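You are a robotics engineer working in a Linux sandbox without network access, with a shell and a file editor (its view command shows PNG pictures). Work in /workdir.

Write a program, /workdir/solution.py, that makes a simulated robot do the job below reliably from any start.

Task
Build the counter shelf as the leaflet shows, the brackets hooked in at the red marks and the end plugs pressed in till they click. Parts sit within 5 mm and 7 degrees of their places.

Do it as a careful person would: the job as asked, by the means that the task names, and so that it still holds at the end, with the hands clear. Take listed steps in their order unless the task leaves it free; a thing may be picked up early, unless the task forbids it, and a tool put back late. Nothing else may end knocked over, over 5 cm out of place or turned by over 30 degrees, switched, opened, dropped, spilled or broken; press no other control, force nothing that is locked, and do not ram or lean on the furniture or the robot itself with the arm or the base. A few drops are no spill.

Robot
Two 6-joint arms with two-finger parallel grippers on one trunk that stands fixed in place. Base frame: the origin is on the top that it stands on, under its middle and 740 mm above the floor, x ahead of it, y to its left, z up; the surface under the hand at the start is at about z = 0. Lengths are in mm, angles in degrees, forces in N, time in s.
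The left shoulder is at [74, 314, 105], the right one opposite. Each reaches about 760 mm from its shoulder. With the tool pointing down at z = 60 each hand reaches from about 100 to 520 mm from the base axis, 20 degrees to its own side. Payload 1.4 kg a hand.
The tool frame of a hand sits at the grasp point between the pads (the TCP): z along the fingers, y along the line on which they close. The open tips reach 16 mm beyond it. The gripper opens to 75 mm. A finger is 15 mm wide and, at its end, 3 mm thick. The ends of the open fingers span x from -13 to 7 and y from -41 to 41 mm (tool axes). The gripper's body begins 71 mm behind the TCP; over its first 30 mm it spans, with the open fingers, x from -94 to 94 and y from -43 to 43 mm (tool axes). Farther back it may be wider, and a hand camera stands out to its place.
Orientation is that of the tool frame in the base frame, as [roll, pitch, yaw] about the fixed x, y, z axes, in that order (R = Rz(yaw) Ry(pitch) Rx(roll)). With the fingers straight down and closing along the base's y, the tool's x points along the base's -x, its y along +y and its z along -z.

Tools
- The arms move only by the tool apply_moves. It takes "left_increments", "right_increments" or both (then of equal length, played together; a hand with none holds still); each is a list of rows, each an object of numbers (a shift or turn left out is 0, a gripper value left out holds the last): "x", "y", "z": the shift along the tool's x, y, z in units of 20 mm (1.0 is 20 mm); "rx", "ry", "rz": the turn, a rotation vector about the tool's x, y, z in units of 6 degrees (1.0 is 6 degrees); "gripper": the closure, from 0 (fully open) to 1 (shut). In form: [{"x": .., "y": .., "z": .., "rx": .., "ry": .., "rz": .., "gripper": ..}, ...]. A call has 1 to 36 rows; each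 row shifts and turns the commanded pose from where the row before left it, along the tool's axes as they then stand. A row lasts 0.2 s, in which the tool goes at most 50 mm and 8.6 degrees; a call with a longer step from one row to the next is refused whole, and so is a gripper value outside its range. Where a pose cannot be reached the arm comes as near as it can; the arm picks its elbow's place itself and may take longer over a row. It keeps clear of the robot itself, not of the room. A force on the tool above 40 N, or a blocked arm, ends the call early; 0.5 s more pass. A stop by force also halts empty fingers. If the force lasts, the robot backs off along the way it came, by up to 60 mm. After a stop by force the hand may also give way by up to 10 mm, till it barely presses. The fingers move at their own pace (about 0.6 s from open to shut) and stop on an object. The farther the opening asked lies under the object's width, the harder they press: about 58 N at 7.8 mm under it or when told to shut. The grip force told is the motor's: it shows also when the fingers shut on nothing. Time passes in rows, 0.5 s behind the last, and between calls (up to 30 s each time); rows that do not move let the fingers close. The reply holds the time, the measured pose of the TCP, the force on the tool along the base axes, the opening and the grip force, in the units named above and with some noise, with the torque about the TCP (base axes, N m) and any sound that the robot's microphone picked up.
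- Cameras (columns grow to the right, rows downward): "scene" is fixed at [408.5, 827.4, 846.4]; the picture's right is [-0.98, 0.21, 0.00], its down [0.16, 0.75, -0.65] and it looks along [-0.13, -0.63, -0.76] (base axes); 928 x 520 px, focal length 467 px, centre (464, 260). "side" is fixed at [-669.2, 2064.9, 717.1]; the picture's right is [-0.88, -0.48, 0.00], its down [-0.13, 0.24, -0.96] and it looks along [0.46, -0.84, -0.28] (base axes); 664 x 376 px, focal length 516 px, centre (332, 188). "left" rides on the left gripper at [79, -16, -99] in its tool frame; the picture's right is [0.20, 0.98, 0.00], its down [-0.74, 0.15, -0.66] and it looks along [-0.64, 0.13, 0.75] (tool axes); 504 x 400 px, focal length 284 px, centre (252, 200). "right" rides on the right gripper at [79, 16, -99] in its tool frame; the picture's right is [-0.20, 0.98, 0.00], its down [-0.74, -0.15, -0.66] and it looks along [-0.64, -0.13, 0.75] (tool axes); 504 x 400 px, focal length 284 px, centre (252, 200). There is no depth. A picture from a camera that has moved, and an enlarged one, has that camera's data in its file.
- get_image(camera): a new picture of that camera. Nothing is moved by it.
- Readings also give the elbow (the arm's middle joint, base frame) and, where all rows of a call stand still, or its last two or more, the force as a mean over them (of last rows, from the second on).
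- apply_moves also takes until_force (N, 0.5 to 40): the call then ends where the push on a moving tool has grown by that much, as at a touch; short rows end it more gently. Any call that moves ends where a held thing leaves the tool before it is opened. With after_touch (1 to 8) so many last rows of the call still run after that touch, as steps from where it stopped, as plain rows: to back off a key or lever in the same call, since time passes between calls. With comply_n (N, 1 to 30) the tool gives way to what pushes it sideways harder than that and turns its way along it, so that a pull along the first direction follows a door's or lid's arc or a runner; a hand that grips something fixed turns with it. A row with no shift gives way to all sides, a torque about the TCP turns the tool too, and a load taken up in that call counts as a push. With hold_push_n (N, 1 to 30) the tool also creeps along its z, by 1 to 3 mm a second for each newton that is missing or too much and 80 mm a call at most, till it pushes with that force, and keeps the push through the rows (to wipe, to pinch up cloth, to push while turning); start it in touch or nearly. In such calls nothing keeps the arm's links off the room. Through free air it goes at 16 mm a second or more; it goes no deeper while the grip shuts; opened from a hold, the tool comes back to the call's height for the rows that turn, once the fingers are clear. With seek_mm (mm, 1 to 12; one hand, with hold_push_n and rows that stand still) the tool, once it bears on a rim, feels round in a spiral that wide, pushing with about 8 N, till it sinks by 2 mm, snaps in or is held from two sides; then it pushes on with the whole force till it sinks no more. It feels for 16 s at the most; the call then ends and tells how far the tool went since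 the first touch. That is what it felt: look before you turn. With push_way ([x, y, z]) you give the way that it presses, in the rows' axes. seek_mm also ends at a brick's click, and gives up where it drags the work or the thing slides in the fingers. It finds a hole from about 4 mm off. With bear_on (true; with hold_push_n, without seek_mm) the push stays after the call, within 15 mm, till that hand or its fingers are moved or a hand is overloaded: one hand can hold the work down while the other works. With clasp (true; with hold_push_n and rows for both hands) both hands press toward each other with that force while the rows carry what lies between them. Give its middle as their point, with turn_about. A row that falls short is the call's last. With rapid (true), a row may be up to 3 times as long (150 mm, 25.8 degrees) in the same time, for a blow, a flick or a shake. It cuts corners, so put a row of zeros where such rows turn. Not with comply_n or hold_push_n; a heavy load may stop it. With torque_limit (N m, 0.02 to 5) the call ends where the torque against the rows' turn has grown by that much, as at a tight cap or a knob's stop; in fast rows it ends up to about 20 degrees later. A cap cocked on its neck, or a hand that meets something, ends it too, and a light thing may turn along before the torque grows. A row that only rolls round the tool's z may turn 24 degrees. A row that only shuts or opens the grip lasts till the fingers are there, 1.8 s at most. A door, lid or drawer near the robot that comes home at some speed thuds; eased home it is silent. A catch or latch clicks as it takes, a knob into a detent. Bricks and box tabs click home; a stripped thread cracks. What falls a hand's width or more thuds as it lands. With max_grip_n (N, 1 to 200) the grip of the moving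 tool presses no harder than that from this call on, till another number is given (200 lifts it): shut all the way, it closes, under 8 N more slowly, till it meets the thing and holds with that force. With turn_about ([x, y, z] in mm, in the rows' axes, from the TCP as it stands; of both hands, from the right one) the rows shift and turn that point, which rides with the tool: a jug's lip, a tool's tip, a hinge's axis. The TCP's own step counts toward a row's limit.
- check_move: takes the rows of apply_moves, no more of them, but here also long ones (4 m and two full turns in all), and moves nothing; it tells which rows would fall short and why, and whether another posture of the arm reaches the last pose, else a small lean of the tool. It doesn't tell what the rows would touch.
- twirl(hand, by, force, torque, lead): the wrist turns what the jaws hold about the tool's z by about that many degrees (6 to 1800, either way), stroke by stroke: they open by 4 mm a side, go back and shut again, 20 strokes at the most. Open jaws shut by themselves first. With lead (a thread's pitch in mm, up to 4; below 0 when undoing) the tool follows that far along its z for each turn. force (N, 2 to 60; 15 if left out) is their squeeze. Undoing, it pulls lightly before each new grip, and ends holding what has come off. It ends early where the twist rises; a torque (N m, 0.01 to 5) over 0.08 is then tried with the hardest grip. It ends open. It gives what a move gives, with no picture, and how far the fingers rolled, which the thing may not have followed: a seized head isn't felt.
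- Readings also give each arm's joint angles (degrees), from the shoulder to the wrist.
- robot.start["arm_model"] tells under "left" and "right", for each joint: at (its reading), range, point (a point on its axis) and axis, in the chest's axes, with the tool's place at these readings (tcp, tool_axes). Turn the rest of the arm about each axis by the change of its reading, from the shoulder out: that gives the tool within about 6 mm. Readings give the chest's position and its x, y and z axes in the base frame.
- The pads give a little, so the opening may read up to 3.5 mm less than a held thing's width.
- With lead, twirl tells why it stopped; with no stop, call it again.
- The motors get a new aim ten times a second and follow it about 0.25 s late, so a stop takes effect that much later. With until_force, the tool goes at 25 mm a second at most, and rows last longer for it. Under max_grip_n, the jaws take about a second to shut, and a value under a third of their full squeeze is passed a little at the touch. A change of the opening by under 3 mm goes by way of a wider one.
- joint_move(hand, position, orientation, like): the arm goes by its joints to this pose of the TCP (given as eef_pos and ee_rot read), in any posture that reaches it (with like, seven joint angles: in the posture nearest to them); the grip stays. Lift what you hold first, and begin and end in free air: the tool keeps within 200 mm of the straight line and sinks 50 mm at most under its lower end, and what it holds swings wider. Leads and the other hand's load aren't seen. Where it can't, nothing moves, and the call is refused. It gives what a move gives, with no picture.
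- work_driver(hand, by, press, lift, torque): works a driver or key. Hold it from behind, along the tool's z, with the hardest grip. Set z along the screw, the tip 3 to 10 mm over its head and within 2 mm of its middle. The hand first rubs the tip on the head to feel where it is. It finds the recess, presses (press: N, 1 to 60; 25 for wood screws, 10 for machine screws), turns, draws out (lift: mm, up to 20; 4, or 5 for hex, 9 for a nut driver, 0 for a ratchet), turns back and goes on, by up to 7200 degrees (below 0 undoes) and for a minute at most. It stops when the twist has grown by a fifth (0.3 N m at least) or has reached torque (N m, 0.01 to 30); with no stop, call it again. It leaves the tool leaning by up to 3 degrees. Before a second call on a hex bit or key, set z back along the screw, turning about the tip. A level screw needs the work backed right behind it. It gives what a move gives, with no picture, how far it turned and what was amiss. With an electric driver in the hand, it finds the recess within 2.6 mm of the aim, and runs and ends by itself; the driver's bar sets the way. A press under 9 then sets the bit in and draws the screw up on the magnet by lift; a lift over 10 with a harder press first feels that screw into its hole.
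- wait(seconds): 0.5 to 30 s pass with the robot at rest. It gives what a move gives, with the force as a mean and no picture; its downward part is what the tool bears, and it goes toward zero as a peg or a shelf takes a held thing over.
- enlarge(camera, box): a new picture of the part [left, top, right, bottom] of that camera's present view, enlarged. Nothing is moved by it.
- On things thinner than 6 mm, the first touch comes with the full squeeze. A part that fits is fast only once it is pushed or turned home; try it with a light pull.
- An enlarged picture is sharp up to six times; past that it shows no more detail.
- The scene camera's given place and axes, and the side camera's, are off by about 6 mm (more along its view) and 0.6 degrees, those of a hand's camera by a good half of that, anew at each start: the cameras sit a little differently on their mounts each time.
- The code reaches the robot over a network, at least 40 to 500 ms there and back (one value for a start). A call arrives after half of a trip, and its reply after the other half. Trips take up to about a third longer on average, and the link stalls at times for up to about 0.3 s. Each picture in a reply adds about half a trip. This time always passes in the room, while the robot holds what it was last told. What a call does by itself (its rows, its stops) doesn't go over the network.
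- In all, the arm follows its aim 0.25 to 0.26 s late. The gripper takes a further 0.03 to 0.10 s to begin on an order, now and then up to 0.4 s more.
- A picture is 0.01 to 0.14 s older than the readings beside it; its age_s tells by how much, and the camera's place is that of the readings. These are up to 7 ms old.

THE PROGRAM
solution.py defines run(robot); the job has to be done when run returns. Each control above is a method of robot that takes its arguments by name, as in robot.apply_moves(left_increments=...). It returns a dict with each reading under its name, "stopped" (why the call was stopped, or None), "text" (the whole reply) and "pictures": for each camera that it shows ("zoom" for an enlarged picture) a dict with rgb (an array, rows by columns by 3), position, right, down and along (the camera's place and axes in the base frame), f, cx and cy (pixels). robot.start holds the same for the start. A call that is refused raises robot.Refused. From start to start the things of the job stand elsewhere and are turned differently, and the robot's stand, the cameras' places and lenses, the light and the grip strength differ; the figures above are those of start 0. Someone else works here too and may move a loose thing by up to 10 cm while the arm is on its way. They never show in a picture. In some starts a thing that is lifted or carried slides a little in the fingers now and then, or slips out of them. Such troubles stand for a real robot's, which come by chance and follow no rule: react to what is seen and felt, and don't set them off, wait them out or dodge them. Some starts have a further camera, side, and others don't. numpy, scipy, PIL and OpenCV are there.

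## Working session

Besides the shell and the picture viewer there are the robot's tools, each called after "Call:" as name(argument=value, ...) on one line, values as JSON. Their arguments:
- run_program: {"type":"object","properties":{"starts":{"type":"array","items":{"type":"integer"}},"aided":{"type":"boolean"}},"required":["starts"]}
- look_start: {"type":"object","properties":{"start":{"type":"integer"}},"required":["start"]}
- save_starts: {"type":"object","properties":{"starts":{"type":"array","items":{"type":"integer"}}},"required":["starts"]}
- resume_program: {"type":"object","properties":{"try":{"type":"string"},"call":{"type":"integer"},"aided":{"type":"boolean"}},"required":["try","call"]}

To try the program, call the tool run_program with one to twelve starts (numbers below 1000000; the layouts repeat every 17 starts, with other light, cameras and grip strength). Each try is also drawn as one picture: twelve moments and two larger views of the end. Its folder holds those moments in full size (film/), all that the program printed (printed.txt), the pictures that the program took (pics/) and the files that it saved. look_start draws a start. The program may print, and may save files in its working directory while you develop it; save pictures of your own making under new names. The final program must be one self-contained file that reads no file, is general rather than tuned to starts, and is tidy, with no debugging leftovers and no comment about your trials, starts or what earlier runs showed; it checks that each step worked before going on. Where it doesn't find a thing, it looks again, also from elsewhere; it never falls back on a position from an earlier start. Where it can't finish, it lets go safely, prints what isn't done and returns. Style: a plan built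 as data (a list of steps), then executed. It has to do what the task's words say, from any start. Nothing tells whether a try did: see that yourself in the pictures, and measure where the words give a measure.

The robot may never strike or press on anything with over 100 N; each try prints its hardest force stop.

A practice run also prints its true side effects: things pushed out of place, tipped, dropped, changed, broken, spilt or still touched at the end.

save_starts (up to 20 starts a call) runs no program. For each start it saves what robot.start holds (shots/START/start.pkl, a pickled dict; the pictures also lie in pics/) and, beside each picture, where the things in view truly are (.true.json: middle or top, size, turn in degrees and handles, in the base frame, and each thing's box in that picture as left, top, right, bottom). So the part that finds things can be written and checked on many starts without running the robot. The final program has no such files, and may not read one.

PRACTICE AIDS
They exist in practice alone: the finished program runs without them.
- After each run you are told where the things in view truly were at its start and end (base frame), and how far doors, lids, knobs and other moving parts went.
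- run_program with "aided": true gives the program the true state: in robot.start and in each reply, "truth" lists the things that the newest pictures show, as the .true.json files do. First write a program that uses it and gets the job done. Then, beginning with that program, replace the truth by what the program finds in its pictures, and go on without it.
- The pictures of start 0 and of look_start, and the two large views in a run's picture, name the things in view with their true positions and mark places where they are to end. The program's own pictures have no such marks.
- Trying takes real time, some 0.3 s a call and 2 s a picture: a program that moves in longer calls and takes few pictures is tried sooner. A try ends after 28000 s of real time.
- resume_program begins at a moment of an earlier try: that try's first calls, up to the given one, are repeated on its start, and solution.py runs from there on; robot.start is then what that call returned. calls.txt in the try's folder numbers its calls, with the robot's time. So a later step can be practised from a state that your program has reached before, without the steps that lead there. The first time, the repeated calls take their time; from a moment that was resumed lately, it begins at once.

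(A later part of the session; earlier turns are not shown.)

```bash
cd /workdir; cat src/g_world.py; cat src/c_parts.py
```

```text
# ---------------------------------------------------------------------------
# The world: the robot, the things around it, and looking at them
# ---------------------------------------------------------------------------

def upright_axes(body):
    """The base frame's axes at a body's middle."""
    return shift(*body.middle)


def trunk(margin):
    return [rod_piece((0, 0, 80), (-130, 0, 500), 30 + margin), (np.vstack([ring(0, 0, z, 53 + margin) for z in (0, 72 + margin)]), GREY, 0)]


class World:
    def __init__(self, robot):
        self.robot, self.belief, self.things, self.clicked = robot, Belief(), [], False
        self.mishaps, self.setbacks = [], 0    # in the present step: the legs that went wrong, and all fresh starts
        self.arms = [Arm(self, "left", 1), Arm(self, "right", -1)]
        self.camera = Body("scene", None, camera_pose(robot.start["pictures"]["scene"]))
        self.lens = Lens(robot.start["pictures"]["scene"], self.camera)
        self.belief.loosen(self.camera, (6, 6, 10, 0.6, 0.6, 0.6))
        self.first_doubt = self.belief.cov.copy()
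        plates = [(box((22, 98), (y - 102, y + 102), (0, 4)), GREY, 0) for y in (-300, 300)]
        self.table = Body("table", Shape([(box((-150, 900), 1200, (-40, 0)), WOOD, 0), *plates]))
        self.plates = Body("plates", Shape(plates))
        self.set_guard(11)
        self.furnish(560, box((190, 900), 1200, (0, 105)), layers(((350, 900), (-280, 420), 0), ((485, 900), (-280, 420), 275)))

    def furnish(self, wall, *unexplored):
        self.room = Body("room", Shape([(corners, GREY, 0) for corners in (box((wall, wall + 80), 1200, (0, 900)), *unexplored)] + trunk(0)))

    def set_guard(self, margin):
        """The robot wants some room round its trunk."""
        self.guard = Body("guard", Shape(trunk(margin)))

    def set_wall(self):
        """The wall stands just behind the trays and the leaflet."""
        behind = {"left tray": 255, "right tray": 255, "leaflet": 125}
        self.furnish(np.median([b.middle[0] + behind[b.name] for b in self.things if b.name in behind]))

    def beyond(self, points):
        """How far points lie outside the work area, which ends a hand's width beside the trays."""
        middle = np.mean([b.middle[1] for b in self.things if b.name in TRAYS])
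        return np.maximum(abs(points[..., 1] - middle) - 570, 40 - points[..., 0])

    def add(self, kind, T, spread, parent=None):
        body = Body(kind, SHAPES[kind], T, parent)
        self.things.append(body)
        self.belief.loosen(body, spread, upright_axes(body))
        return body

    def find(self, kind):
        return [b for b in self.things if b.name == kind]

    def remove(self, body):
        self.belief.forget(body)
        self.things.remove(body)

    def holder(self, body):
        return next((arm for arm in self.arms if arm.held is body), None)

    def is_built(self, body):
        """Whether it bears another part, or is borne by one."""
        return body.parent in self.things or any(b.parent is body for b in self.things)

    def blockers(self, arm, without=()):
        """All that an arm must keep clear of."""
        things = [b for b in self.things if b is not arm.held]
        links = solids([b for b in arm.other.links if b not in without]) - (0, 0, 0, 10)
        return np.vstack([links, solids([b for b in [self.table, self.room, self.guard, *things, *arm.other.bodies[:4]] if b not in without])])

    def call(self, name, **arguments):
        """Calls the robot and takes in its reply."""
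        try:
            reply = getattr(self.robot, name)(**arguments)
        except self.robot.Refused as refusal:
            raise Barred(f"{name} was refused: {refusal}") from refusal
        self.text = reply["text"]
        for sound in re.findall("snap|click|pop", self.text.partition("heard:")[2]):
            self.clicked = sound != "pop"
        for arm in self.arms if "left_eef_pos" in reply else ():
            before = arm.motors
            arm.read(reply)
            if arm.name + "_increments" in arguments or arm.sweep(arm.motors, before) > 3:
                arm.stirred(before)
            if reply["stopped"]:
                arm.command = arm.reading
            arm.adrift |= bool(reply["stopped"]) or arm.name + " hand out of reach" in self.text
        for arm in self.arms:
            if arm.held and arm.empty():
                part, arm.held = arm.held, None
                self.belief.attach(part, None)
                raise Lost(part)
        return reply

    def send(self, name, aims, **options):
        """A call with rows that command motor angles."""
        commands = {arm: arm.command for arm in aims}
        rows = {arm.name + "_increments": arm.rows(a) for arm, a in aims.items()}
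        try:
            return self.call(name, **rows, **options)
        except Barred:
            name = None
            raise
        finally:
            for arm in aims if name != "apply_moves" else ():
                arm.command = commands[arm]

    def play(self, aims, **options):
        """Commands the motors of one arm or both, row by row."""
        if not all(np.isfinite(a).all() for a in aims.values()):
            raise Barred("out of reach")
        first = 2 + int(max(abs(a[0] - arm.commanded).max() for arm, a in aims.items()) / (7 if options.get("rapid") else 2.5))
        aims = {arm: np.vstack([np.linspace(arm.commanded, a[0], first)[1:-1], a]) for arm, a in aims.items()}
        count = max(len(a) for a in aims.values())
        shares = np.linspace(0, 1, min(count, 30) + 1)[1:]
        self.send("check_move", {arm: a[np.round(shares * (len(a) - 1)).astype(int)] for arm, a in aims.items()})
        if "fall short" in self.text:
            raise Barred(self.text)
        for rows in np.array_split(np.arange(count), (count + 35) // 36):
            stopped = self.send("apply_moves", {arm: a[np.minimum(rows, len(a) - 1)] for arm, a in aims.items()}, **options)["stopped"]
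            if stopped:
                raise Failed(stopped)

    def scenery(self, eye):
        """What can hide things from a camera; eye is an arm or the world itself."""
        robot = [b for arm in self.arms for b in arm.bodies if arm is not eye or b is not arm.wrist]
        return [*self.things, *robot, self.plates]

    def view(self, eye, spot=None, width=None):
        """A new picture, or one enlarged to show a width (mm) around a spot."""
        name = eye.camera.name
        if spot is None:
            return View(self.call("get_image", camera=name)["pictures"][name], eye.camera)
        (pixel,), (depth,) = eye.lens.project([spot])
        size = eye.lens.size * np.clip(width * eye.lens.f / depth / eye.lens.size[1], 0.2, 0.8)
        corner = np.clip(pixel - size / 2, 0, eye.lens.size - size)
        zoom = self.call("enlarge", camera=name, box=[int(v) for v in (*corner, *(corner + size))])
        return View(zoom["pictures"]["zoom"], eye.camera)

    def digest(self, eye, view, wanted=()):
        """Fits what is known to a view, with a wider search for wanted things. Gives the things that it bears out."""
        belief, scene = self.belief, self.scenery(eye)
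        shown = [b for b in self.things if b.name != "leaflet" and view.shows(view.project(apply(b.pose, b.shape.point[::5]))[0], -30).any()]
        for body in shown:
            belief.loosen(body, (0.06, 0.03))
        doubts = {b: belief.doubt(b, None if b.parent is None else b.parent) for b in shown}
        known = [b for b in shown if doubts[b] < 2.5 + min(doubts.values())]
        outlines = belief.fit(view, known, scene)
        outlines += [o for body in shown if body not in known for o in belief.fit(view, [body], scene, 0.5, 3)]
        seen = {o.body: support([o]) for o in outlines}
        for root in dict.fromkeys(b.chain()[-1] if self.is_built(b) else b for b in wanted):
            group = [b for b in shown if root in b.chain()]
            for size in (3, 8, 20) if root.name in FIXTURES else (3, 8):
                before = np.mean([seen.get(b, 0) for b in group]) if root in group else 1
                if before < (0.35 if root.name in FIXTURES else 0.75):
                    start = belief.snapshot()
                    self.unsettle(root, size)
                    found = {o.body: support([o]) for o in belief.fit(view, group, scene, 0.55, 12 if root.name in FIXTURES else 3)}
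                    if sum(found.values()) / len(group) > before + (0.25 if root.name in FIXTURES else 0.08):
                        note("re-found", root.name, size, before, *found.values())
                        seen.update(found)
                    else:
                        belief.restore(start)
        return list(seen)

    def unsettle(self, body, size):
        """Allows for a thing having moved by about this many mm."""
        arm = self.holder(body)
        if arm:
            self.belief.loosen(body, size * np.array([1, 0.5, 1, 1.2, 1.2, 1.2] if arm.rough else [1, 0.05, 1, 0.1, 1.2, 0.1]), arm.hand.pose)
        elif body.parent is None:
            tilt = 0.01 if body.name in FIXTURES else 0.2
            self.belief.loosen(body, size * np.array([1, 1, tilt, tilt, tilt, 40 / (20 + body.shape.radius)]), upright_axes(body))
        else:
            self.belief.loosen(body, (0.6 * size, 30 * size / (20 + body.shape.radius)))

    def look(self, eye, wanted=(), spots=(), width=90):
        """Looks with a camera, and closer at some spots. Gives the things that it saw."""
        seen = self.digest(eye, self.view(eye), wanted) if eye is not self or not len(spots) else []
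        blockers = screens([b for b in self.scenery(eye) if b not in wanted])
        for spot in spots:
            if eye.lens.shows(eye.lens.project([spot])[0])[0] and not hidden(eye.camera.pose[:3, 3], spot[None], blockers, 25)[0]:
                unsure = [b for b in wanted if self.holder(b) or not (b in seen or eye is self or self.is_built(b))]
                seen += self.digest(eye, self.view(eye, spot, width), unsure)
        return seen

    def find_fingers(self, arm):
        """Finds how the hand's camera sits, from where it sees the fingertips."""
        tips = [Body("tip", TIPS[s], shift(y=s * arm.gap / 2), arm.hand) for s in (-1, 1)]
        view = self.view(arm, apply(arm.hand.pose, (-5, 0, 0)), 100)
        return len(self.belief.fit(view, tips, tips, 0.5)) == 2

    def viewpoints(self, arm, targets, span, rise, ghosts=(), count=40):
        """Free postures in which the arm's camera looks at one of the targets; rise favours those from above."""
        found, others = np.zeros((0, 6)), solids([*arm.other.bodies, *ghosts])
        for spare in (15, 10, 5, 0, -6):
            way = unit(RANDOM.standard_normal((6000, 3)) + (0, 0, rise * (0.5 + spare / 30)))
            eyes = targets[RANDOM.integers(len(targets), size=6000)] + way * RANDOM.uniform(span[0], span[1] + 150 - 10 * spare, (6000, 1))
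            q = arm.posture(frame(eyes, -way, RANDOM.standard_normal((6000, 3))) @ turn(x=-17) @ inv(arm.camera.local))
            q = q[(arm.leeway(q) > 3) & (eyes[:, 2] > 60)][:400]
            q = q[arm.room(q, self.blockers(arm), enough=45) > 24 + spare] if len(q) else q
            q = q[arm.room(q, others, enough=65) > 42 + spare] if len(q) else q
            found = np.vstack([found, q])[:count]
            if len(found) > count / 2:
                break
        return found

    def previews(self, arm, q):
        """For each posture, the lens and what would screen its view."""
        lens, others = copy.copy(arm.lens), screens([b for b in self.scenery(arm) if b not in arm.bodies])
        for T in arm.base.pose @ tool_pose(q):
            lens.camera, hand = Body("camera", None, T @ arm.camera.local), arm.hand_at(T, arm.gap)
            yield lens, [np.vstack(pair) for pair in zip(others, screens(hand[:1] + hand[2:]))]

    def lookouts(self, arm, points, worth):
        """Postures from which the arm's camera sees most of some points, with what that is worth, the best first."""
        q = self.viewpoints(arm, points[RANDOM.choice(len(points), 500, p=worth / worth.sum())], (230, 450), 1.8, count=70)
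        q = q[arm.height(q, None) > 105] if len(q) else q
        values = np.array([lens.sight(points, hiding) @ worth for lens, hiding in self.previews(arm, q)]) / (1 + arm.sweep(q, arm.q) / 6000)
        return [(values[k], arm, q[k]) for k in np.argsort(-values)[:3]]

    def vantages(self, arm, spots, bodies, ghosts=()):
        """Postures from which the arm's camera tells where the bodies are at some spots, the best first."""
        q, costs = self.viewpoints(arm, np.vstack([spots, np.mean(spots, 0)]), (130, 330), 0.5, ghosts), []
        for lens, hiding in self.previews(arm, q):
            cost = 0.0
            for body in bodies:
                at_spot = screws(shift(*min(spots, key=lambda s: norm(s - body.middle))))
                info = at_spot.T @ Outline(lens, body, hiding, 120).evidence()[0] @ at_spot
                spread = np.diag(np.linalg.inv(info + np.eye(6) / 4))
                cost += spread[:3].sum() + 0.5 * spread[3:].sum()
            costs.append(cost)
        return q[np.argsort(np.array(costs) * (1 + arm.sweep(q, arm.q) / 3000))][:3]

    def send_to(self, arm, postures):
        """Moves an arm to the first of some postures that it can get to. Gives whether there was one."""
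        for q in postures:
            with contextlib.suppress(Failed):
                arm.go(q)
                return True
        return False
# ---------------------------------------------------------------------------
# The kit. In the finished shelf x runs along it, y to its back and z up
# ---------------------------------------------------------------------------

SOCKET_X, SOCKET_Y, PLINTH_TOP = 120.0, 55.0, 17.5
PEG_X, HOLE_Y, BOARD = 85.0, -38.0, 9.2


def plinth_shape():
    pieces, marks = [(box(170, 85, (0, PLINTH_TOP)), WOOD, 1)], []
    for x in (-SOCKET_X, SOCKET_X):
        socket = layers((18.5, 15.35, PLINTH_TOP), (18.5, 15.35, 66.1), (17.4, 14.25, 68.6))
        pieces.append((socket + (x, SOCKET_Y, 0), GREY, 0))
        marks.append((patch(14.4, 11.4, (68.6, 68.6)) + (x, SOCKET_Y, 0), (0, 0, 1), None))
    return Shape(pieces, marks)


def upright_shape():
    """Its origin is the middle of its foot."""
    marks = [(patch(10.6, 7.6, (280, 280)), (0, 0, 1), None)]
    for s in (-1, 1):
        marks += [(patch((3.3 * s, 7.7 * s), (-10, -10), (z, z + 18)), (0, -1, 0), None) for z in range(62, 223, 32)]
        for z in (62, 190):
            marks += [(patch((8.1 * s, 13.1 * s), (-10, -10), (z, z + 50)), (0, -1, 0), RED),
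                      (patch((13.1 * s, 13.1 * s), (-10, 4), (z, z + 50)), (s, 0, 0), RED)]
    return Shape([(layers((11.5, 8.5, 0), (13.1, 10, 3), (13.1, 10, 280)), GREY, 0)], marks)


def bracket_shape():
    """Its origin is the top of its heel."""
    pieces = [(prism((-6.8, 6.8), [(0, 0), (0, -48), (-12, -48), (-106, -14), (-106, 0)]), GREY, 0),
              (box(6.8, (-106, -100), (0, 6)), GREY, 0)]
    hook = [(3.7, -2), (8, -2), (9.5, -3.5), (9.5, -12.4), (8, -13.9), (5.2, -13.9), (3.7, -12.4)]
    for z, x in itertools.product((0, -32), ((4.2, 6.8), (-6.8, -4.2))):
        pieces += [(box(x, (0, 3.7), (z - 8, z - 2)), GREY, 0), (prism(x, hook) + (0, 0, z), GREY, 0)]
    return Shape(pieces)


def board_shape():
    """Its origin is the middle of its underside."""
    pieces, marks = [(box(160, 48, (0, BOARD)), WOOD, 0.5)], []
    for s in (-1, 1):
        pieces.append((layers((4, (-28, 30), 0), (2, (-26, 28), -6)) + (106 * s, 0, 0), WOOD, 0))
        marks += [(ring(PEG_X * s, HOLE_Y, z, 4.2), (0, 0, z - 5), None) for z in (0, BOARD)]
    return Shape(pieces, marks)


def rail_shape():
    """Its origin is the middle of its underside."""
    pieces = [(box(120, 6, (0, 20)), GREEN, 1)]
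    for x in (-PEG_X, PEG_X):
        pieces += [(np.vstack([ring(x, 0, 0, 3.2, 6), ring(x, 0, -4.5, 3.2, 6)]), GREEN, 0),
                   (np.vstack([ring(x, 0, -4.5, 3.2, 6), ring(x, 0, -8, 1.5, 6)]), GREEN, 0)]
    return Shape(pieces)


def plug_shape():
    """Its origin is the middle of its head's underside."""
    return Shape([(box(12.9, 9.9, (0, 14)), GREY, 1.5), (layers((9.5, 6.5, 0), (9.5, 6.5, -8), (8.3, 5.3, -10)), GREY, 0)])


def tray_shape(side):
    """Its y runs away from the robot; side is 1 for the left tray and -1 for the right one."""
    boxes = [box(110, 170, (0, 8))]
    for s in (-1, 1):
        boxes += [box((107 * s, 110 * s), 170, (8, 15)), box(107, (167 * s, 170 * s), (8, 15)),
                  box((25 + 3.6 * s, 25 + 7.4 * s), (-80, 120), (8, 18)), box((-95, -61), (95 * s, 105 * s), (8, 18)),
                  box((78 + 5.5 * s, 78 + 9.3 * s), 60, (8, 30))]
        boxes += [box((-25 + 7.2 * s, -25 + 11 * s), (y - 53, y - 23), (8, 28)) for y in (0, 155)]
    boxes += [box((-34, -16), (y - 136, y - 124), (8, 41)) for y in (0, 155)]
    return Shape([(corners * (-side, 1, 1), GREY, 0.7) for corners in boxes])


def leaflet_shape():
    return Shape([(prism((-210, 210), [(-96.5, 0), (96.5, 0), (39, 265), (37, 265)]), GREY, 0)])


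SHAPES = {"plinth": plinth_shape(), "upright": upright_shape(), "bracket": bracket_shape(), "board": board_shape(),
          "rail": rail_shape(), "plug": plug_shape(), "left tray": tray_shape(1), "right tray": tray_shape(-1),
          "leaflet": leaflet_shape()}


TRAYS = ("left tray", "right tray")
FIXTURES = ("plinth", *TRAYS, "leaflet")


def grid(*ranges):
    return np.array(list(itertools.product(*map(np.atleast_1d, ranges))), float)


# weight: N; grips: (axis to close along, width, points for the pads); flats: (way to close along, width, middle, height) for
# pinching it where it lies flat; turns: about z, those that leave it the same; keys: the points that must line up, to
# within slack; way: its offsets from its place, from free air on, each with the push (N) at its end and how near to it
# the keys must come; caught: from this near to its place it would drag the shelf along if pulled out
Part = collections.namedtuple("Part", "weight grips flats turns keys slack way caught", defaults=[(), (0,), None, None, None, 0])
PARTS = {
    "plinth": Part(7, [(axis, width, grid((-SOCKET_X, SOCKET_X), SOCKET_Y, 52)) for axis, width in ((0, 37), (1, 30.7))]),
    "upright": Part(2.2, [(0, 26.2, grid(0, 0, range(80, 221, 20))), (1, 20, grid(0, 0, range(80, 221, 35)))], (), (0,),
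                    grid((-13, 13), 0, (0, 30)), (1.5, 1.5, 7),
                    [((0, 0, 62), 0, 0), ((0, 0, 38), (0, 0, -0.5), 8), ((0, 0, 0), (0, 0, -4), 3.5)], 36),
    "bracket": Part(0.7, [(0, 13.6, grid(0, range(-96, -5, 10), (-6, -13))), (2, 48, grid((-7, 0, 7), (-7, -4), -24))],
                    [((0, 0.17, 0.98), 52.3 + 0.362 * y, (0, y, -26.2 - 0.181 * y), 13.6) for y in range(-90, -19, 10)], (0,),
                    grid(0, 9, (-8, -40)), (0.7, 3, 1.8),
                    [((0, -15, 9), 0, 0), ((0, 0, 9), (0, 1, 0), 4), ((0, 0, 0), (0, 0.5, -4), 3)]),
    "board": Part(1.8, [(2, BOARD, np.vstack([grid(range(-75, 76, 25), (-34, -24, 24, 34), 4.6), grid((-145, 145), (-34, -15, 10), 4.6)]))],
                  [((0, 1, 0), 56, (x, 1, -3), 6) for x in (-106, 106)], (0,),
                  grid((-120, 120), (-48, 48), 0), (2.5, 3, 5),
                  [((0, -7, 17), 0, 0), ((0, 0, 15), (0, 1.3, 0), 7), ((0, 0, 0), (0, 1.2, -2.5), 3.8)]),
    "rail": Part(0.5, [(1, 12, grid(range(-60, 61, 20), 0, (12, 15))), (2, 20, grid(range(-50, 51, 25), (-7, 0, 7), 10))],
                 [((0, 0, 1), 20, (x, 0, 10), 12) for x in (-55, 0, 55)], (0, 180),
                 grid((-PEG_X, PEG_X), 0, -8), (1.3, 1.3, 3.5),
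                 [((0, 0, 14), 0, 0), ((0, 0, 0), (0, 0, -3), 2.5)]),
    "plug": Part(0.1, [(0, 25.8, grid(0, (-3, 0, 3), (9, 12, 15))), (1, 19.8, grid((-4, 0, 4), 0, (9, 12, 15))),
                       (0, 19, grid(0, 0, -13)), (1, 13, grid(0, 0, -13))], (), (0, 180),
                 grid((-8, 8), 0, -10), (1.1, 1.1, 3),
                 [((0, 0, 15), 0, 0), ((0, 0, 2), (0, 0, -2), 4)]),
}
```

```bash
cd /workdir; sleep 120; cat /tmp/fk2_6.out; grep -v "  mv\|  pic\|CHECKP\|try " /tmp/start6/log.txt | grep "=====\|FAILED\|why\|Trace\|Error\|drag\|END" | cut -c1-170 | head -50
```

```text
The shelf is built.
time 1835.8000000000038
   22 c14 ===== plinth 0
  338 c191 ===== left upright 0
  438 c267 ===== right upright 0
  554 c343 ===== lower left bracket 0
  641 c417 ===== lower right bracket 0
  725 c486 ===== lower board 0
  900 c612 ===== lower rail 0
  981 c680 ===== upper left bracket 0
 1146 c789 ===== upper right bracket 0
 1169 c805 ===== upper right bracket 1
 1271 c885 ===== upper board 0
 1445 c999 ===== upper rail 0
 1551 c1085 ===== left plug 0
 1687 c1186 ===== right plug 0
 1836 c1295 END cpu 44.63 MB 255
```

Call:
run_program(starts=[1,5,6,7,0,2,9,4,14], aided=true)

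```text
start 1: the program ran to its end; ended at 1254 s after 733 calls; force stops 0; side effects: cs bracket was dropped, not set down; picture: runs/031_start1/film.png
truly, at the start (base frame, mm): shelf plinth middle [221.0, 68.0, 35.0], turned 95.0 degrees; slotted upright middle [381.0, 330.0, 28.0], turned -90.0 degrees; hook bracket middle [313.0, 383.0, 35.0], turned -90.0 degrees; hook bracket middle [576.0, 446.0, 7.0], turned -23.0 degrees; shelf board middle [381.0, 490.0, 56.0], turned 180.0 degrees; front rail middle [401.0, 433.0, 24.0], turned 0.0 degrees; slotted upright middle [381.0, -190.0, 28.0], turned -90.0 degrees; hook bracket middle [313.0, -243.0, 35.0], turned -90.0 degrees; hook bracket middle [468.0, -243.0, 35.0], turned -90.0 degrees; shelf board middle [381.0, -350.0, 56.0], turned 0.0 degrees; front rail middle [401.0, -293.0, 24.0], turned 0.0 degrees; end plug middle [384.0, 586.0, 12.0], turned -165.0 degrees; end plug middle [376.0, -422.0, 12.0], turned 41.0 degrees; shelf parts tray middle [381.0, -268.0, 21.0], turned -90.0 degrees; shelf parts tray middle [381.0, 408.0, 21.0], turned -90.0 degrees; counter shelf leaflet middle [510.0, 72.0, 133.0], turned -89.0 degrees
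truly, at the end (base frame, mm): shelf plinth middle [221.0, 68.0, 35.0], turned 95.0 degrees; slotted upright middle [381.0, 330.0, 28.0], turned -90.0 degrees; hook bracket middle [313.0, 383.0, 35.0], turned -90.0 degrees; hook bracket middle [162.0, -172.0, 7.0], turned -16.0 degrees; shelf board middle [381.0, 490.0, 56.0], turned -180.0 degrees; front rail middle [401.0, 433.0, 24.0], turned 0.0 degrees; slotted upright middle [381.0, -190.0, 28.0], turned -90.0 degrees; hook bracket middle [313.0, -243.0, 35.0], turned -90.0 degrees; hook bracket middle [468.0, -243.0, 35.0], turned -90.0 degrees; shelf board middle [381.0, -350.0, 56.0], turned 0.0 degrees; front rail middle [401.0, -293.0, 24.0], turned 0.0 degrees; end plug middle [384.0, 586.0, 12.0], turned -165.0 degrees; end plug middle [376.0, -422.0, 12.0], turned 41.0 degrees; shelf parts tray middle [381.0, -268.0, 21.0], turned -90.0 degrees; counter shelf leaflet middle [510.0, 72.0, 133.0], turned -89.0 degrees; teal t-shirt middle [161.0, -669.0, 44.0], its own corners (two of the hem, then the upper outer ends) [[173.0, -738.0, 1.0], [169.0, -528.0, 9.0], [222.0, -615.0, 1.0], [212.0, -654.0, 1.0]], the middle of its top edge [234.0, -599.0, 1.0], 14% lying open
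truly, parts that move: door lever turns from 0 (shut) to 40 (open) degrees: -0 at the start, -0 to -0 on the way, -0 at the end

start 5: the program ran to its end; ended at 1257 s after 520 calls; force stops 0; side effects: cs bracket was dropped, not set down; picture: runs/031_start5/film.png
truly, at the start (base frame, mm): shelf plinth middle [250.0, 97.0, 35.0], turned 79.0 degrees; slotted upright middle [382.0, 336.0, 28.0], turned -92.0 degrees; hook bracket middle [315.0, 391.0, 35.0], turned -92.0 degrees; hook bracket middle [581.0, 406.0, 13.0], turned -177.0 degrees; shelf board middle [387.0, 495.0, 56.0], turned 178.0 degrees; front rail middle [405.0, 438.0, 24.0], turned -2.0 degrees; slotted upright middle [381.0, -190.0, 28.0], turned -90.0 degrees; hook bracket middle [313.0, -243.0, 35.0], turned -90.0 degrees; hook bracket middle [586.0, -236.0, 7.0], turned 7.0 degrees; shelf board middle [381.0, -350.0, 56.0], turned 0.0 degrees; front rail middle [401.0, -293.0, 24.0], turned 0.0 degrees; end plug middle [250.0, 447.0, 20.0], turned -92.0 degrees; end plug middle [353.0, -413.0, 12.0], turned 166.0 degrees; shelf parts tray middle [381.0, -268.0, 21.0], turned -90.0 degrees; shelf parts tray middle [384.0, 414.0, 21.0], turned -92.0 degrees; counter shelf leaflet middle [511.0, 70.0, 133.0], turned -90.0 degrees
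truly, at the end (base frame, mm): shelf plinth middle [250.0, 97.0, 35.0], turned 79.0 degrees; slotted upright middle [382.0, 336.0, 28.0], turned -92.0 degrees; hook bracket middle [278.0, -120.0, 12.0], turned 66.0 degrees; hook bracket middle [581.0, 406.0, 13.0], turned -177.0 degrees; shelf board middle [387.0, 495.0, 56.0], turned 178.0 degrees; front rail middle [405.0, 438.0, 24.0], turned -2.0 degrees; slotted upright middle [381.0, -190.0, 28.0], turned -90.0 degrees; hook bracket middle [313.0, -243.0, 35.0], turned -90.0 degrees; hook bracket middle [586.0, -236.0, 7.0], turned 7.0 degrees; shelf board middle [381.0, -350.0, 56.0], turned 0.0 degrees; front rail middle [401.0, -293.0, 24.0], turned 0.0 degrees; end plug middle [250.0, 447.0, 20.0], turned -92.0 degrees; end plug middle [353.0, -413.0, 12.0], turned 166.0 degrees; shelf parts tray middle [381.0, -268.0, 21.0], turned -90.0 degrees; counter shelf leaflet middle [511.0, 70.0, 133.0], turned -90.0 degrees; shelf parts tray middle [384.0, 414.0, 21.0], turned -92.0 degrees
truly, parts that move: door lever turns from 0 (shut) to 40 (open) degrees: -0 at the start, -0 to -0 on the way, -0 at the end

start 6: the program ran to its end; ended at 1257 s after 561 calls; force stops 0; side effects: none; picture: runs/031_start6/film.png
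truly, at the start (base frame, mm): shelf plinth middle [273.0, 39.0, 35.0], turned 102.0 degrees; slotted upright middle [381.0, 330.0, 28.0], turned -90.0 degrees; hook bracket middle [313.0, 383.0, 35.0], turned -90.0 degrees; hook bracket middle [603.0, 403.0, 7.0], turned 4.0 degrees; shelf board middle [381.0, 490.0, 56.0], turned 180.0 degrees; front rail middle [401.0, 433.0, 24.0], turned 0.0 degrees; slotted upright middle [381.0, -190.0, 28.0], turned -90.0 degrees; hook bracket middle [313.0, -243.0, 35.0], turned -90.0 degrees; hook bracket middle [468.0, -243.0, 35.0], turned -90.0 degrees; shelf board middle [381.0, -350.0, 56.0], turned 0.0 degrees; front rail middle [467.0, -417.0, 6.0], turned -173.0 degrees; end plug middle [322.0, 540.0, 12.0], turned 69.0 degrees; end plug middle [264.0, -310.0, 20.0], turned 142.0 degrees; shelf parts tray middle [381.0, -268.0, 21.0], turned -90.0 degrees; shelf parts tray middle [381.0, 408.0, 21.0], turned -90.0 degrees; counter shelf leaflet middle [508.0, 73.0, 133.0], turned -90.0 degrees
truly, at the end (base frame, mm): shelf plinth middle [273.0, 39.0, 35.0], turned 102.0 degrees; slotted upright middle [381.0, 330.0, 28.0], turned -90.0 degrees; hook bracket middle [313.0, 383.0, 35.0], turned -90.0 degrees; hook bracket middle [601.0, 429.0, 7.0], turned 51.0 degrees; shelf board middle [381.0, 490.0, 56.0], turned 180.0 degrees; front rail middle [401.0, 433.0, 24.0], turned 0.0 degrees; slotted upright middle [381.0, -190.0, 28.0], turned -90.0 degrees; hook bracket middle [313.0, -244.0, 35.0], turned -89.0 degrees; hook bracket middle [248.0, 92.0, 25.0], turned 123.0 degrees; shelf board middle [381.0, -350.0, 56.0], turned 0.0 degrees; front rail middle [467.0, -417.0, 6.0], turned -173.0 degrees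; end plug middle [322.0, 540.0, 12.0], turned 69.0 degrees; end plug middle [264.0, -310.0, 20.0], turned 142.0 degrees; counter shelf leaflet middle [508.0, 73.0, 133.0], turned -90.0 degrees; shelf parts tray middle [381.0, 408.0, 21.0], turned -90.0 degrees; shelf parts tray middle [381.0, -268.0, 21.0], turned -90.0 degrees
truly, parts that move: door lever turns from 0 (shut) to 40 (open) degrees: -0 at the start, -0 to -0 on the way, -0 at the end

start 7: the program ran to its end; ended at 1236 s after 712 calls; force stops 0; side effects: cs bracket is still touched; cs bracket was dropped, not set down; picture: runs/031_start7/film.png
truly, at the start (base frame, mm): shelf plinth middle [296.0, 70.0, 35.0], turned -90.0 degrees; slotted upright middle [381.0, 330.0, 28.0], turned -90.0 degrees; hook bracket middle [313.0, 383.0, 35.0], turned -90.0 degrees; hook bracket middle [468.0, 383.0, 35.0], turned -90.0 degrees; shelf board middle [381.0, 490.0, 56.0], turned -180.0 degrees; front rail middle [401.0, 433.0, 24.0], turned 0.0 degrees; slotted upright middle [379.0, -201.0, 28.0], turned -90.0 degrees; hook bracket middle [353.0, -127.0, 7.0], turned -30.0 degrees; hook bracket middle [466.0, -254.0, 35.0], turned -90.0 degrees; shelf board middle [379.0, -361.0, 56.0], turned 0.0 degrees; front rail middle [399.0, -304.0, 24.0], turned 0.0 degrees; end plug middle [147.0, 396.0, 12.0], turned 160.0 degrees; end plug middle [244.0, -308.0, 20.0], turned -90.0 degrees; shelf parts tray middle [379.0, -279.0, 21.0], turned -90.0 degrees; shelf parts tray middle [381.0, 408.0, 21.0], turned -90.0 degrees; counter shelf leaflet middle [512.0, 70.0, 133.0], turned -90.0 degrees
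truly, at the end (base frame, mm): shelf plinth middle [296.0, 70.0, 35.0], turned -90.0 degrees; slotted upright middle [381.0, 330.0, 28.0], turned -90.0 degrees; hook bracket middle [304.0, 140.0, 110.0], turned -90.0 degrees; hook bracket middle [468.0, 383.0, 35.0], turned -90.0 degrees; shelf board middle [381.0, 489.0, 56.0], turned -180.0 degrees; front rail middle [401.0, 433.0, 24.0], turned 0.0 degrees; slotted upright middle [379.0, -201.0, 28.0], turned -90.0 degrees; hook bracket middle [326.0, 364.0, 32.0], turned 85.0 degrees; hook bracket middle [466.0, -254.0, 35.0], turned -90.0 degrees; shelf board middle [379.0, -361.0, 56.0], turned 0.0 degrees; front rail middle [399.0, -304.0, 24.0], turned 0.0 degrees; end plug middle [147.0, 396.0, 12.0], turned 160.0 degrees; end plug middle [244.0, -308.0, 20.0], turned -90.0 degrees; counter shelf leaflet middle [512.0, 70.0, 133.0], turned -90.0 degrees; shelf parts tray middle [381.0, 408.0, 21.0], turned -90.0 degrees; shelf parts tray middle [379.0, -279.0, 21.0], turned -90.0 degrees
truly, parts that move: door lever turns from 0 (shut) to 40 (open) degrees: -0 at the start, -0 to -0 on the way, -0 at the end

start 0: the program ran to its end; ended at 1252 s after 653 calls; force stops 0; side effects: none; picture: runs/031_start0/film.png
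truly, at the start (base frame, mm): shelf plinth middle [273.0, 176.0, 35.0], turned -91.0 degrees; slotted upright middle [381.0, 430.0, 28.0], turned -90.0 degrees; hook bracket middle [313.0, 483.0, 35.0], turned -90.0 degrees; hook bracket middle [468.0, 483.0, 35.0], turned -90.0 degrees; shelf board middle [381.0, 589.0, 56.0], turned -180.0 degrees; front rail middle [344.0, 556.0, 14.0], turned -177.0 degrees; slotted upright middle [378.0, -95.0, 28.0], turned -89.0 degrees; hook bracket middle [310.0, -148.0, 35.0], turned -89.0 degrees; hook bracket middle [465.0, -147.0, 35.0], turned -89.0 degrees; shelf board middle [376.0, -254.0, 56.0], turned 1.0 degrees; front rail middle [399.0, -197.0, 24.0], turned 1.0 degrees; end plug middle [115.0, 515.0, 12.0], turned -132.0 degrees; end plug middle [81.0, -97.0, 12.0], turned 3.0 degrees; shelf parts tray middle [379.0, -173.0, 21.0], turned -89.0 degrees; shelf parts tray middle [381.0, 508.0, 21.0], turned -90.0 degrees; teal t-shirt middle [161.0, -569.0, 44.0], its own corners (two of the hem, then the upper outer ends) [[173.0, -638.0, 1.0], [169.0, -428.0, 9.0], [222.0, -515.0, 1.0], [212.0, -554.0, 1.0]], the middle of its top edge [234.0, -499.0, 1.0], 14% lying open
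truly, at the end (base frame, mm): shelf plinth middle [273.0, 176.0, 35.0], turned -91.0 degrees; slotted upright middle [381.0, 430.0, 28.0], turned -90.0 degrees; hook bracket middle [313.0, 484.0, 35.0], turned -90.0 degrees; hook bracket middle [468.0, 483.0, 35.0], turned -90.0 degrees; shelf board middle [358.0, 244.0, 54.0], turned -98.0 degrees; front rail middle [344.0, 556.0, 14.0], turned -177.0 degrees; slotted upright middle [378.0, -95.0, 28.0], turned -89.0 degrees; hook bracket middle [311.0, -148.0, 35.0], turned -89.0 degrees; hook bracket middle [466.0, -147.0, 35.0], turned -89.0 degrees; shelf board middle [416.0, 157.0, 36.0], turned -90.0 degrees; front rail middle [399.0, -197.0, 24.0], turned 1.0 degrees; end plug middle [115.0, 515.0, 12.0], turned -132.0 degrees; end plug middle [81.0, -97.0, 12.0], turned 3.0 degrees; shelf parts tray middle [379.0, -173.0, 21.0], turned -89.0 degrees; shelf parts tray middle [381.0, 509.0, 21.0], turned -90.0 degrees; door lever middle [672.0, 961.0, 281.0], turned to -0.0 degrees (shut 0.0, open 40.0)
truly, parts that move: door lever turns from 0 (shut) to 40 (open) degrees: -0 at the start, -0 to -0 on the way, -0 at the end

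start 2: the program ran to its end; ended at 1251 s after 581 calls; force stops 0; side effects: cs board was dropped, not set down; cs board was dropped, not set down; picture: runs/031_start2/film.png
truly, at the start (base frame, mm): shelf plinth middle [241.0, 71.0, 35.0], turned -70.0 degrees; slotted upright middle [381.0, 330.0, 28.0], turned -90.0 degrees; hook bracket middle [313.0, 383.0, 35.0], turned -90.0 degrees; hook bracket middle [468.0, 383.0, 35.0], turned -90.0 degrees; shelf board middle [381.0, 490.0, 56.0], turned -180.0 degrees; front rail middle [401.0, 433.0, 24.0], turned 0.0 degrees; slotted upright middle [381.0, -190.0, 28.0], turned -90.0 degrees; hook bracket middle [303.0, -238.0, 33.0], turned 74.0 degrees; hook bracket middle [484.0, -243.0, 21.0], turned 90.0 degrees; shelf board middle [381.0, -350.0, 56.0], turned 0.0 degrees; front rail middle [401.0, -293.0, 24.0], turned 0.0 degrees; end plug middle [297.0, 581.0, 12.0], turned 74.0 degrees; end plug middle [104.0, -189.0, 12.0], turned -43.0 degrees; shelf parts tray middle [381.0, -268.0, 21.0], turned -90.0 degrees; shelf parts tray middle [381.0, 408.0, 21.0], turned -90.0 degrees; counter shelf leaflet middle [511.0, 70.0, 133.0], turned -90.0 degrees
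truly, at the end (base frame, mm): shelf plinth middle [241.0, 71.0, 35.0], turned -70.0 degrees; slotted upright middle [251.0, 296.0, 28.0], turned -68.0 degrees; hook bracket middle [170.0, 318.0, 31.0], turned -68.0 degrees; hook bracket middle [321.0, 378.0, 21.0], turned -68.0 degrees; shelf board middle [341.0, 107.0, 64.0], turned -94.0 degrees; front rail middle [232.0, 397.0, 24.0], turned 21.0 degrees; slotted upright middle [380.0, -190.0, 28.0], turned -90.0 degrees; hook bracket middle [303.0, -238.0, 33.0], turned 75.0 degrees; hook bracket middle [484.0, -243.0, 21.0], turned 90.0 degrees; shelf board middle [292.0, 271.0, 37.0], turned 120.0 degrees; front rail middle [401.0, -293.0, 24.0], turned 0.0 degrees; end plug middle [297.0, 581.0, 12.0], turned 74.0 degrees; end plug middle [104.0, -189.0, 12.0], turned -43.0 degrees; shelf parts tray middle [220.0, 366.0, 21.0], turned -68.0 degrees; shelf parts tray middle [381.0, -268.0, 21.0], turned -90.0 degrees; counter shelf leaflet middle [520.0, 70.0, 133.0], turned -92.0 degrees
truly, parts that move: door lever turns from 0 (shut) to 40 (open) degrees: -0 at the start, -0 to -0 on the way, -0 at the end

start 9: the program ran to its end; ended at 1251 s after 650 calls; force stops 0; side effects: none; picture: runs/031_start9/film.png
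truly, at the start (base frame, mm): shelf plinth middle [294.0, 151.0, 35.0], turned -91.0 degrees; slotted upright middle [381.0, 380.0, 28.0], turned -90.0 degrees; hook bracket middle [313.0, 433.0, 35.0], turned -90.0 degrees; hook bracket middle [468.0, 433.0, 35.0], turned -90.0 degrees; shelf board middle [381.0, 540.0, 56.0], turned -180.0 degrees; front rail middle [401.0, 483.0, 24.0], turned 0.0 degrees; slotted upright middle [381.0, -140.0, 28.0], turned -90.0 degrees; hook bracket middle [313.0, -193.0, 35.0], turned -90.0 degrees; hook bracket middle [468.0, -193.0, 35.0], turned -90.0 degrees; shelf board middle [381.0, -300.0, 56.0], turned 0.0 degrees; front rail middle [378.0, -384.0, 6.0], turned -161.0 degrees; end plug middle [238.0, 584.0, 12.0], turned -25.0 degrees; end plug middle [148.0, -229.0, 12.0], turned -107.0 degrees; shelf parts tray middle [381.0, -218.0, 21.0], turned -90.0 degrees; shelf parts tray middle [381.0, 458.0, 21.0], turned -90.0 degrees; teal t-shirt middle [161.0, -619.0, 44.0], its own corners (two of the hem, then the upper outer ends) [[173.0, -688.0, 1.0], [169.0, -478.0, 9.0], [222.0, -565.0, 1.0], [212.0, -604.0, 1.0]], the middle of its top edge [234.0, -549.0, 1.0], 14% lying open
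truly, at the end (base frame, mm): shelf plinth middle [294.0, 151.0, 35.0], turned -91.0 degrees; slotted upright middle [378.0, 371.0, 28.0], turned -93.0 degrees; hook bracket middle [313.0, 427.0, 35.0], turned -93.0 degrees; hook bracket middle [467.0, 420.0, 35.0], turned -93.0 degrees; shelf board middle [376.0, 608.0, 15.0], turned -176.0 degrees; front rail middle [402.0, 473.0, 24.0], turned -2.0 degrees; slotted upright middle [381.0, -140.0, 28.0], turned -90.0 degrees; hook bracket middle [313.0, -193.0, 35.0], turned -90.0 degrees; hook bracket middle [468.0, -193.0, 35.0], turned -90.0 degrees; shelf board middle [379.0, 92.0, 42.0], turned -91.0 degrees; front rail middle [378.0, -384.0, 6.0], turned -161.0 degrees; end plug middle [386.0, 573.0, 14.0], turned 165.0 degrees; end plug middle [148.0, -229.0, 12.0], turned -107.0 degrees; shelf parts tray middle [381.0, 448.0, 21.0], turned -93.0 degrees; teal t-shirt middle [161.0, -619.0, 44.0], its own corners (two of the hem, then the upper outer ends) [[173.0, -688.0, 1.0], [169.0, -478.0, 9.0], [222.0, -565.0, 1.0], [212.0, -604.0, 1.0]], the middle of its top edge [234.0, -549.0, 1.0], 14% lying open; shelf parts tray middle [381.0, -218.0, 21.0], turned -90.0 degrees
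truly, parts that move: door lever turns from 0 (shut) to 40 (open) degrees: -0 at the start, -0 to -0 on the way, -0 at the end

start 4: the program ran to its end; ended at 1252 s after 644 calls; force stops 0; side effects: none; picture: runs/031_start4/film.png
truly, at the start (base frame, mm): shelf plinth middle [274.0, 193.0, 35.0], turned -103.0 degrees; slotted upright middle [381.0, 430.0, 28.0], turned -90.0 degrees; hook bracket middle [313.0, 483.0, 35.0], turned -90.0 degrees; hook bracket middle [468.0, 483.0, 35.0], turned -90.0 degrees; shelf board middle [381.0, 590.0, 56.0], turned -180.0 degrees; front rail middle [401.0, 533.0, 24.0], turned 0.0 degrees; slotted upright middle [385.0, -108.0, 28.0], turned -91.0 degrees; hook bracket middle [317.0, -160.0, 35.0], turned -91.0 degrees; hook bracket middle [472.0, -161.0, 35.0], turned -91.0 degrees; shelf board middle [384.0, -267.0, 56.0], turned -1.0 degrees; front rail middle [404.0, -211.0, 24.0], turned -1.0 degrees; end plug middle [286.0, 638.0, 12.0], turned -104.0 degrees; end plug middle [140.0, -259.0, 12.0], turned -69.0 degrees; shelf parts tray middle [385.0, -186.0, 21.0], turned -91.0 degrees; shelf parts tray middle [381.0, 508.0, 21.0], turned -90.0 degrees; teal t-shirt middle [161.0, -569.0, 44.0], its own corners (two of the hem, then the upper outer ends) [[173.0, -638.0, 1.0], [169.0, -428.0, 9.0], [222.0, -515.0, 1.0], [212.0, -554.0, 1.0]], the middle of its top edge [234.0, -499.0, 1.0], 14% lying open
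truly, at the end (base frame, mm): shelf plinth middle [274.0, 193.0, 35.0], turned -103.0 degrees; slotted upright middle [381.0, 430.0, 28.0], turned -90.0 degrees; hook bracket middle [313.0, 483.0, 35.0], turned -90.0 degrees; hook bracket middle [468.0, 483.0, 35.0], turned -90.0 degrees; shelf board middle [381.0, 589.0, 56.0], turned -180.0 degrees; front rail middle [183.0, -155.0, 18.0], turned 130.0 degrees; slotted upright middle [385.0, -108.0, 28.0], turned -91.0 degrees; hook bracket middle [318.0, -160.0, 35.0], turned -90.0 degrees; hook bracket middle [472.0, -161.0, 35.0], turned -91.0 degrees; shelf board middle [384.0, -267.0, 56.0], turned -1.0 degrees; front rail middle [404.0, -211.0, 24.0], turned -1.0 degrees; end plug middle [286.0, 638.0, 12.0], turned -104.0 degrees; end plug middle [234.0, -247.0, 22.0], turned 179.0 degrees; shelf parts tray middle [385.0, -186.0, 21.0], turned -91.0 degrees; counter shelf leaflet middle [511.0, 170.0, 133.0], turned -90.0 degrees; shelf parts tray middle [381.0, 508.0, 21.0], turned -90.0 degrees

start 14: the program ran to its end; ended at 1251 s after 711 calls; force stops 0; side effects: none; picture: runs/031_start14/film.png
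truly, at the start (base frame, mm): shelf plinth middle [220.0, 30.0, 35.0], turned -74.0 degrees; slotted upright middle [383.0, 293.0, 28.0], turned -90.0 degrees; hook bracket middle [315.0, 346.0, 35.0], turned -90.0 degrees; hook bracket middle [470.0, 346.0, 35.0], turned -90.0 degrees; shelf board middle [382.0, 453.0, 56.0], turned -180.0 degrees; front rail middle [403.0, 396.0, 24.0], turned 0.0 degrees; slotted upright middle [381.0, -240.0, 28.0], turned -90.0 degrees; hook bracket middle [313.0, -293.0, 35.0], turned -90.0 degrees; hook bracket middle [468.0, -279.0, 36.0], turned 84.0 degrees; shelf board middle [381.0, -400.0, 56.0], turned 0.0 degrees; front rail middle [401.0, -343.0, 24.0], turned 0.0 degrees; end plug middle [170.0, 444.0, 12.0], turned -86.0 degrees; shelf parts tray middle [381.0, -318.0, 21.0], turned -90.0 degrees; shelf parts tray middle [383.0, 371.0, 21.0], turned -90.0 degrees; counter shelf leaflet middle [511.0, 20.0, 133.0], turned -90.0 degrees
truly, at the end (base frame, mm): shelf plinth middle [220.0, 30.0, 35.0], turned -74.0 degrees; slotted upright middle [383.0, 293.0, 28.0], turned -90.0 degrees; hook bracket middle [315.0, 346.0, 35.0], turned -90.0 degrees; hook bracket middle [470.0, 346.0, 35.0], turned -90.0 degrees; shelf board middle [382.0, 453.0, 56.0], turned -180.0 degrees; front rail middle [486.0, 373.0, 20.0], turned 1.0 degrees; slotted upright middle [355.0, 118.0, 10.0], turned -171.0 degrees; hook bracket middle [316.0, -300.0, 35.0], turned -92.0 degrees; hook bracket middle [461.0, -282.0, 21.0], turned 92.0 degrees; shelf board middle [385.0, -407.0, 56.0], turned 0.0 degrees; front rail middle [291.0, 158.0, 15.0], turned 108.0 degrees; end plug middle [170.0, 444.0, 12.0], turned -86.0 degrees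; end plug middle [185.0, 561.0, 12.0], turned 125.0 degrees; shelf parts tray middle [383.0, 371.0, 21.0], turned -90.0 degrees; shelf parts tray middle [384.0, -326.0, 21.0], turned -90.0 degrees
```

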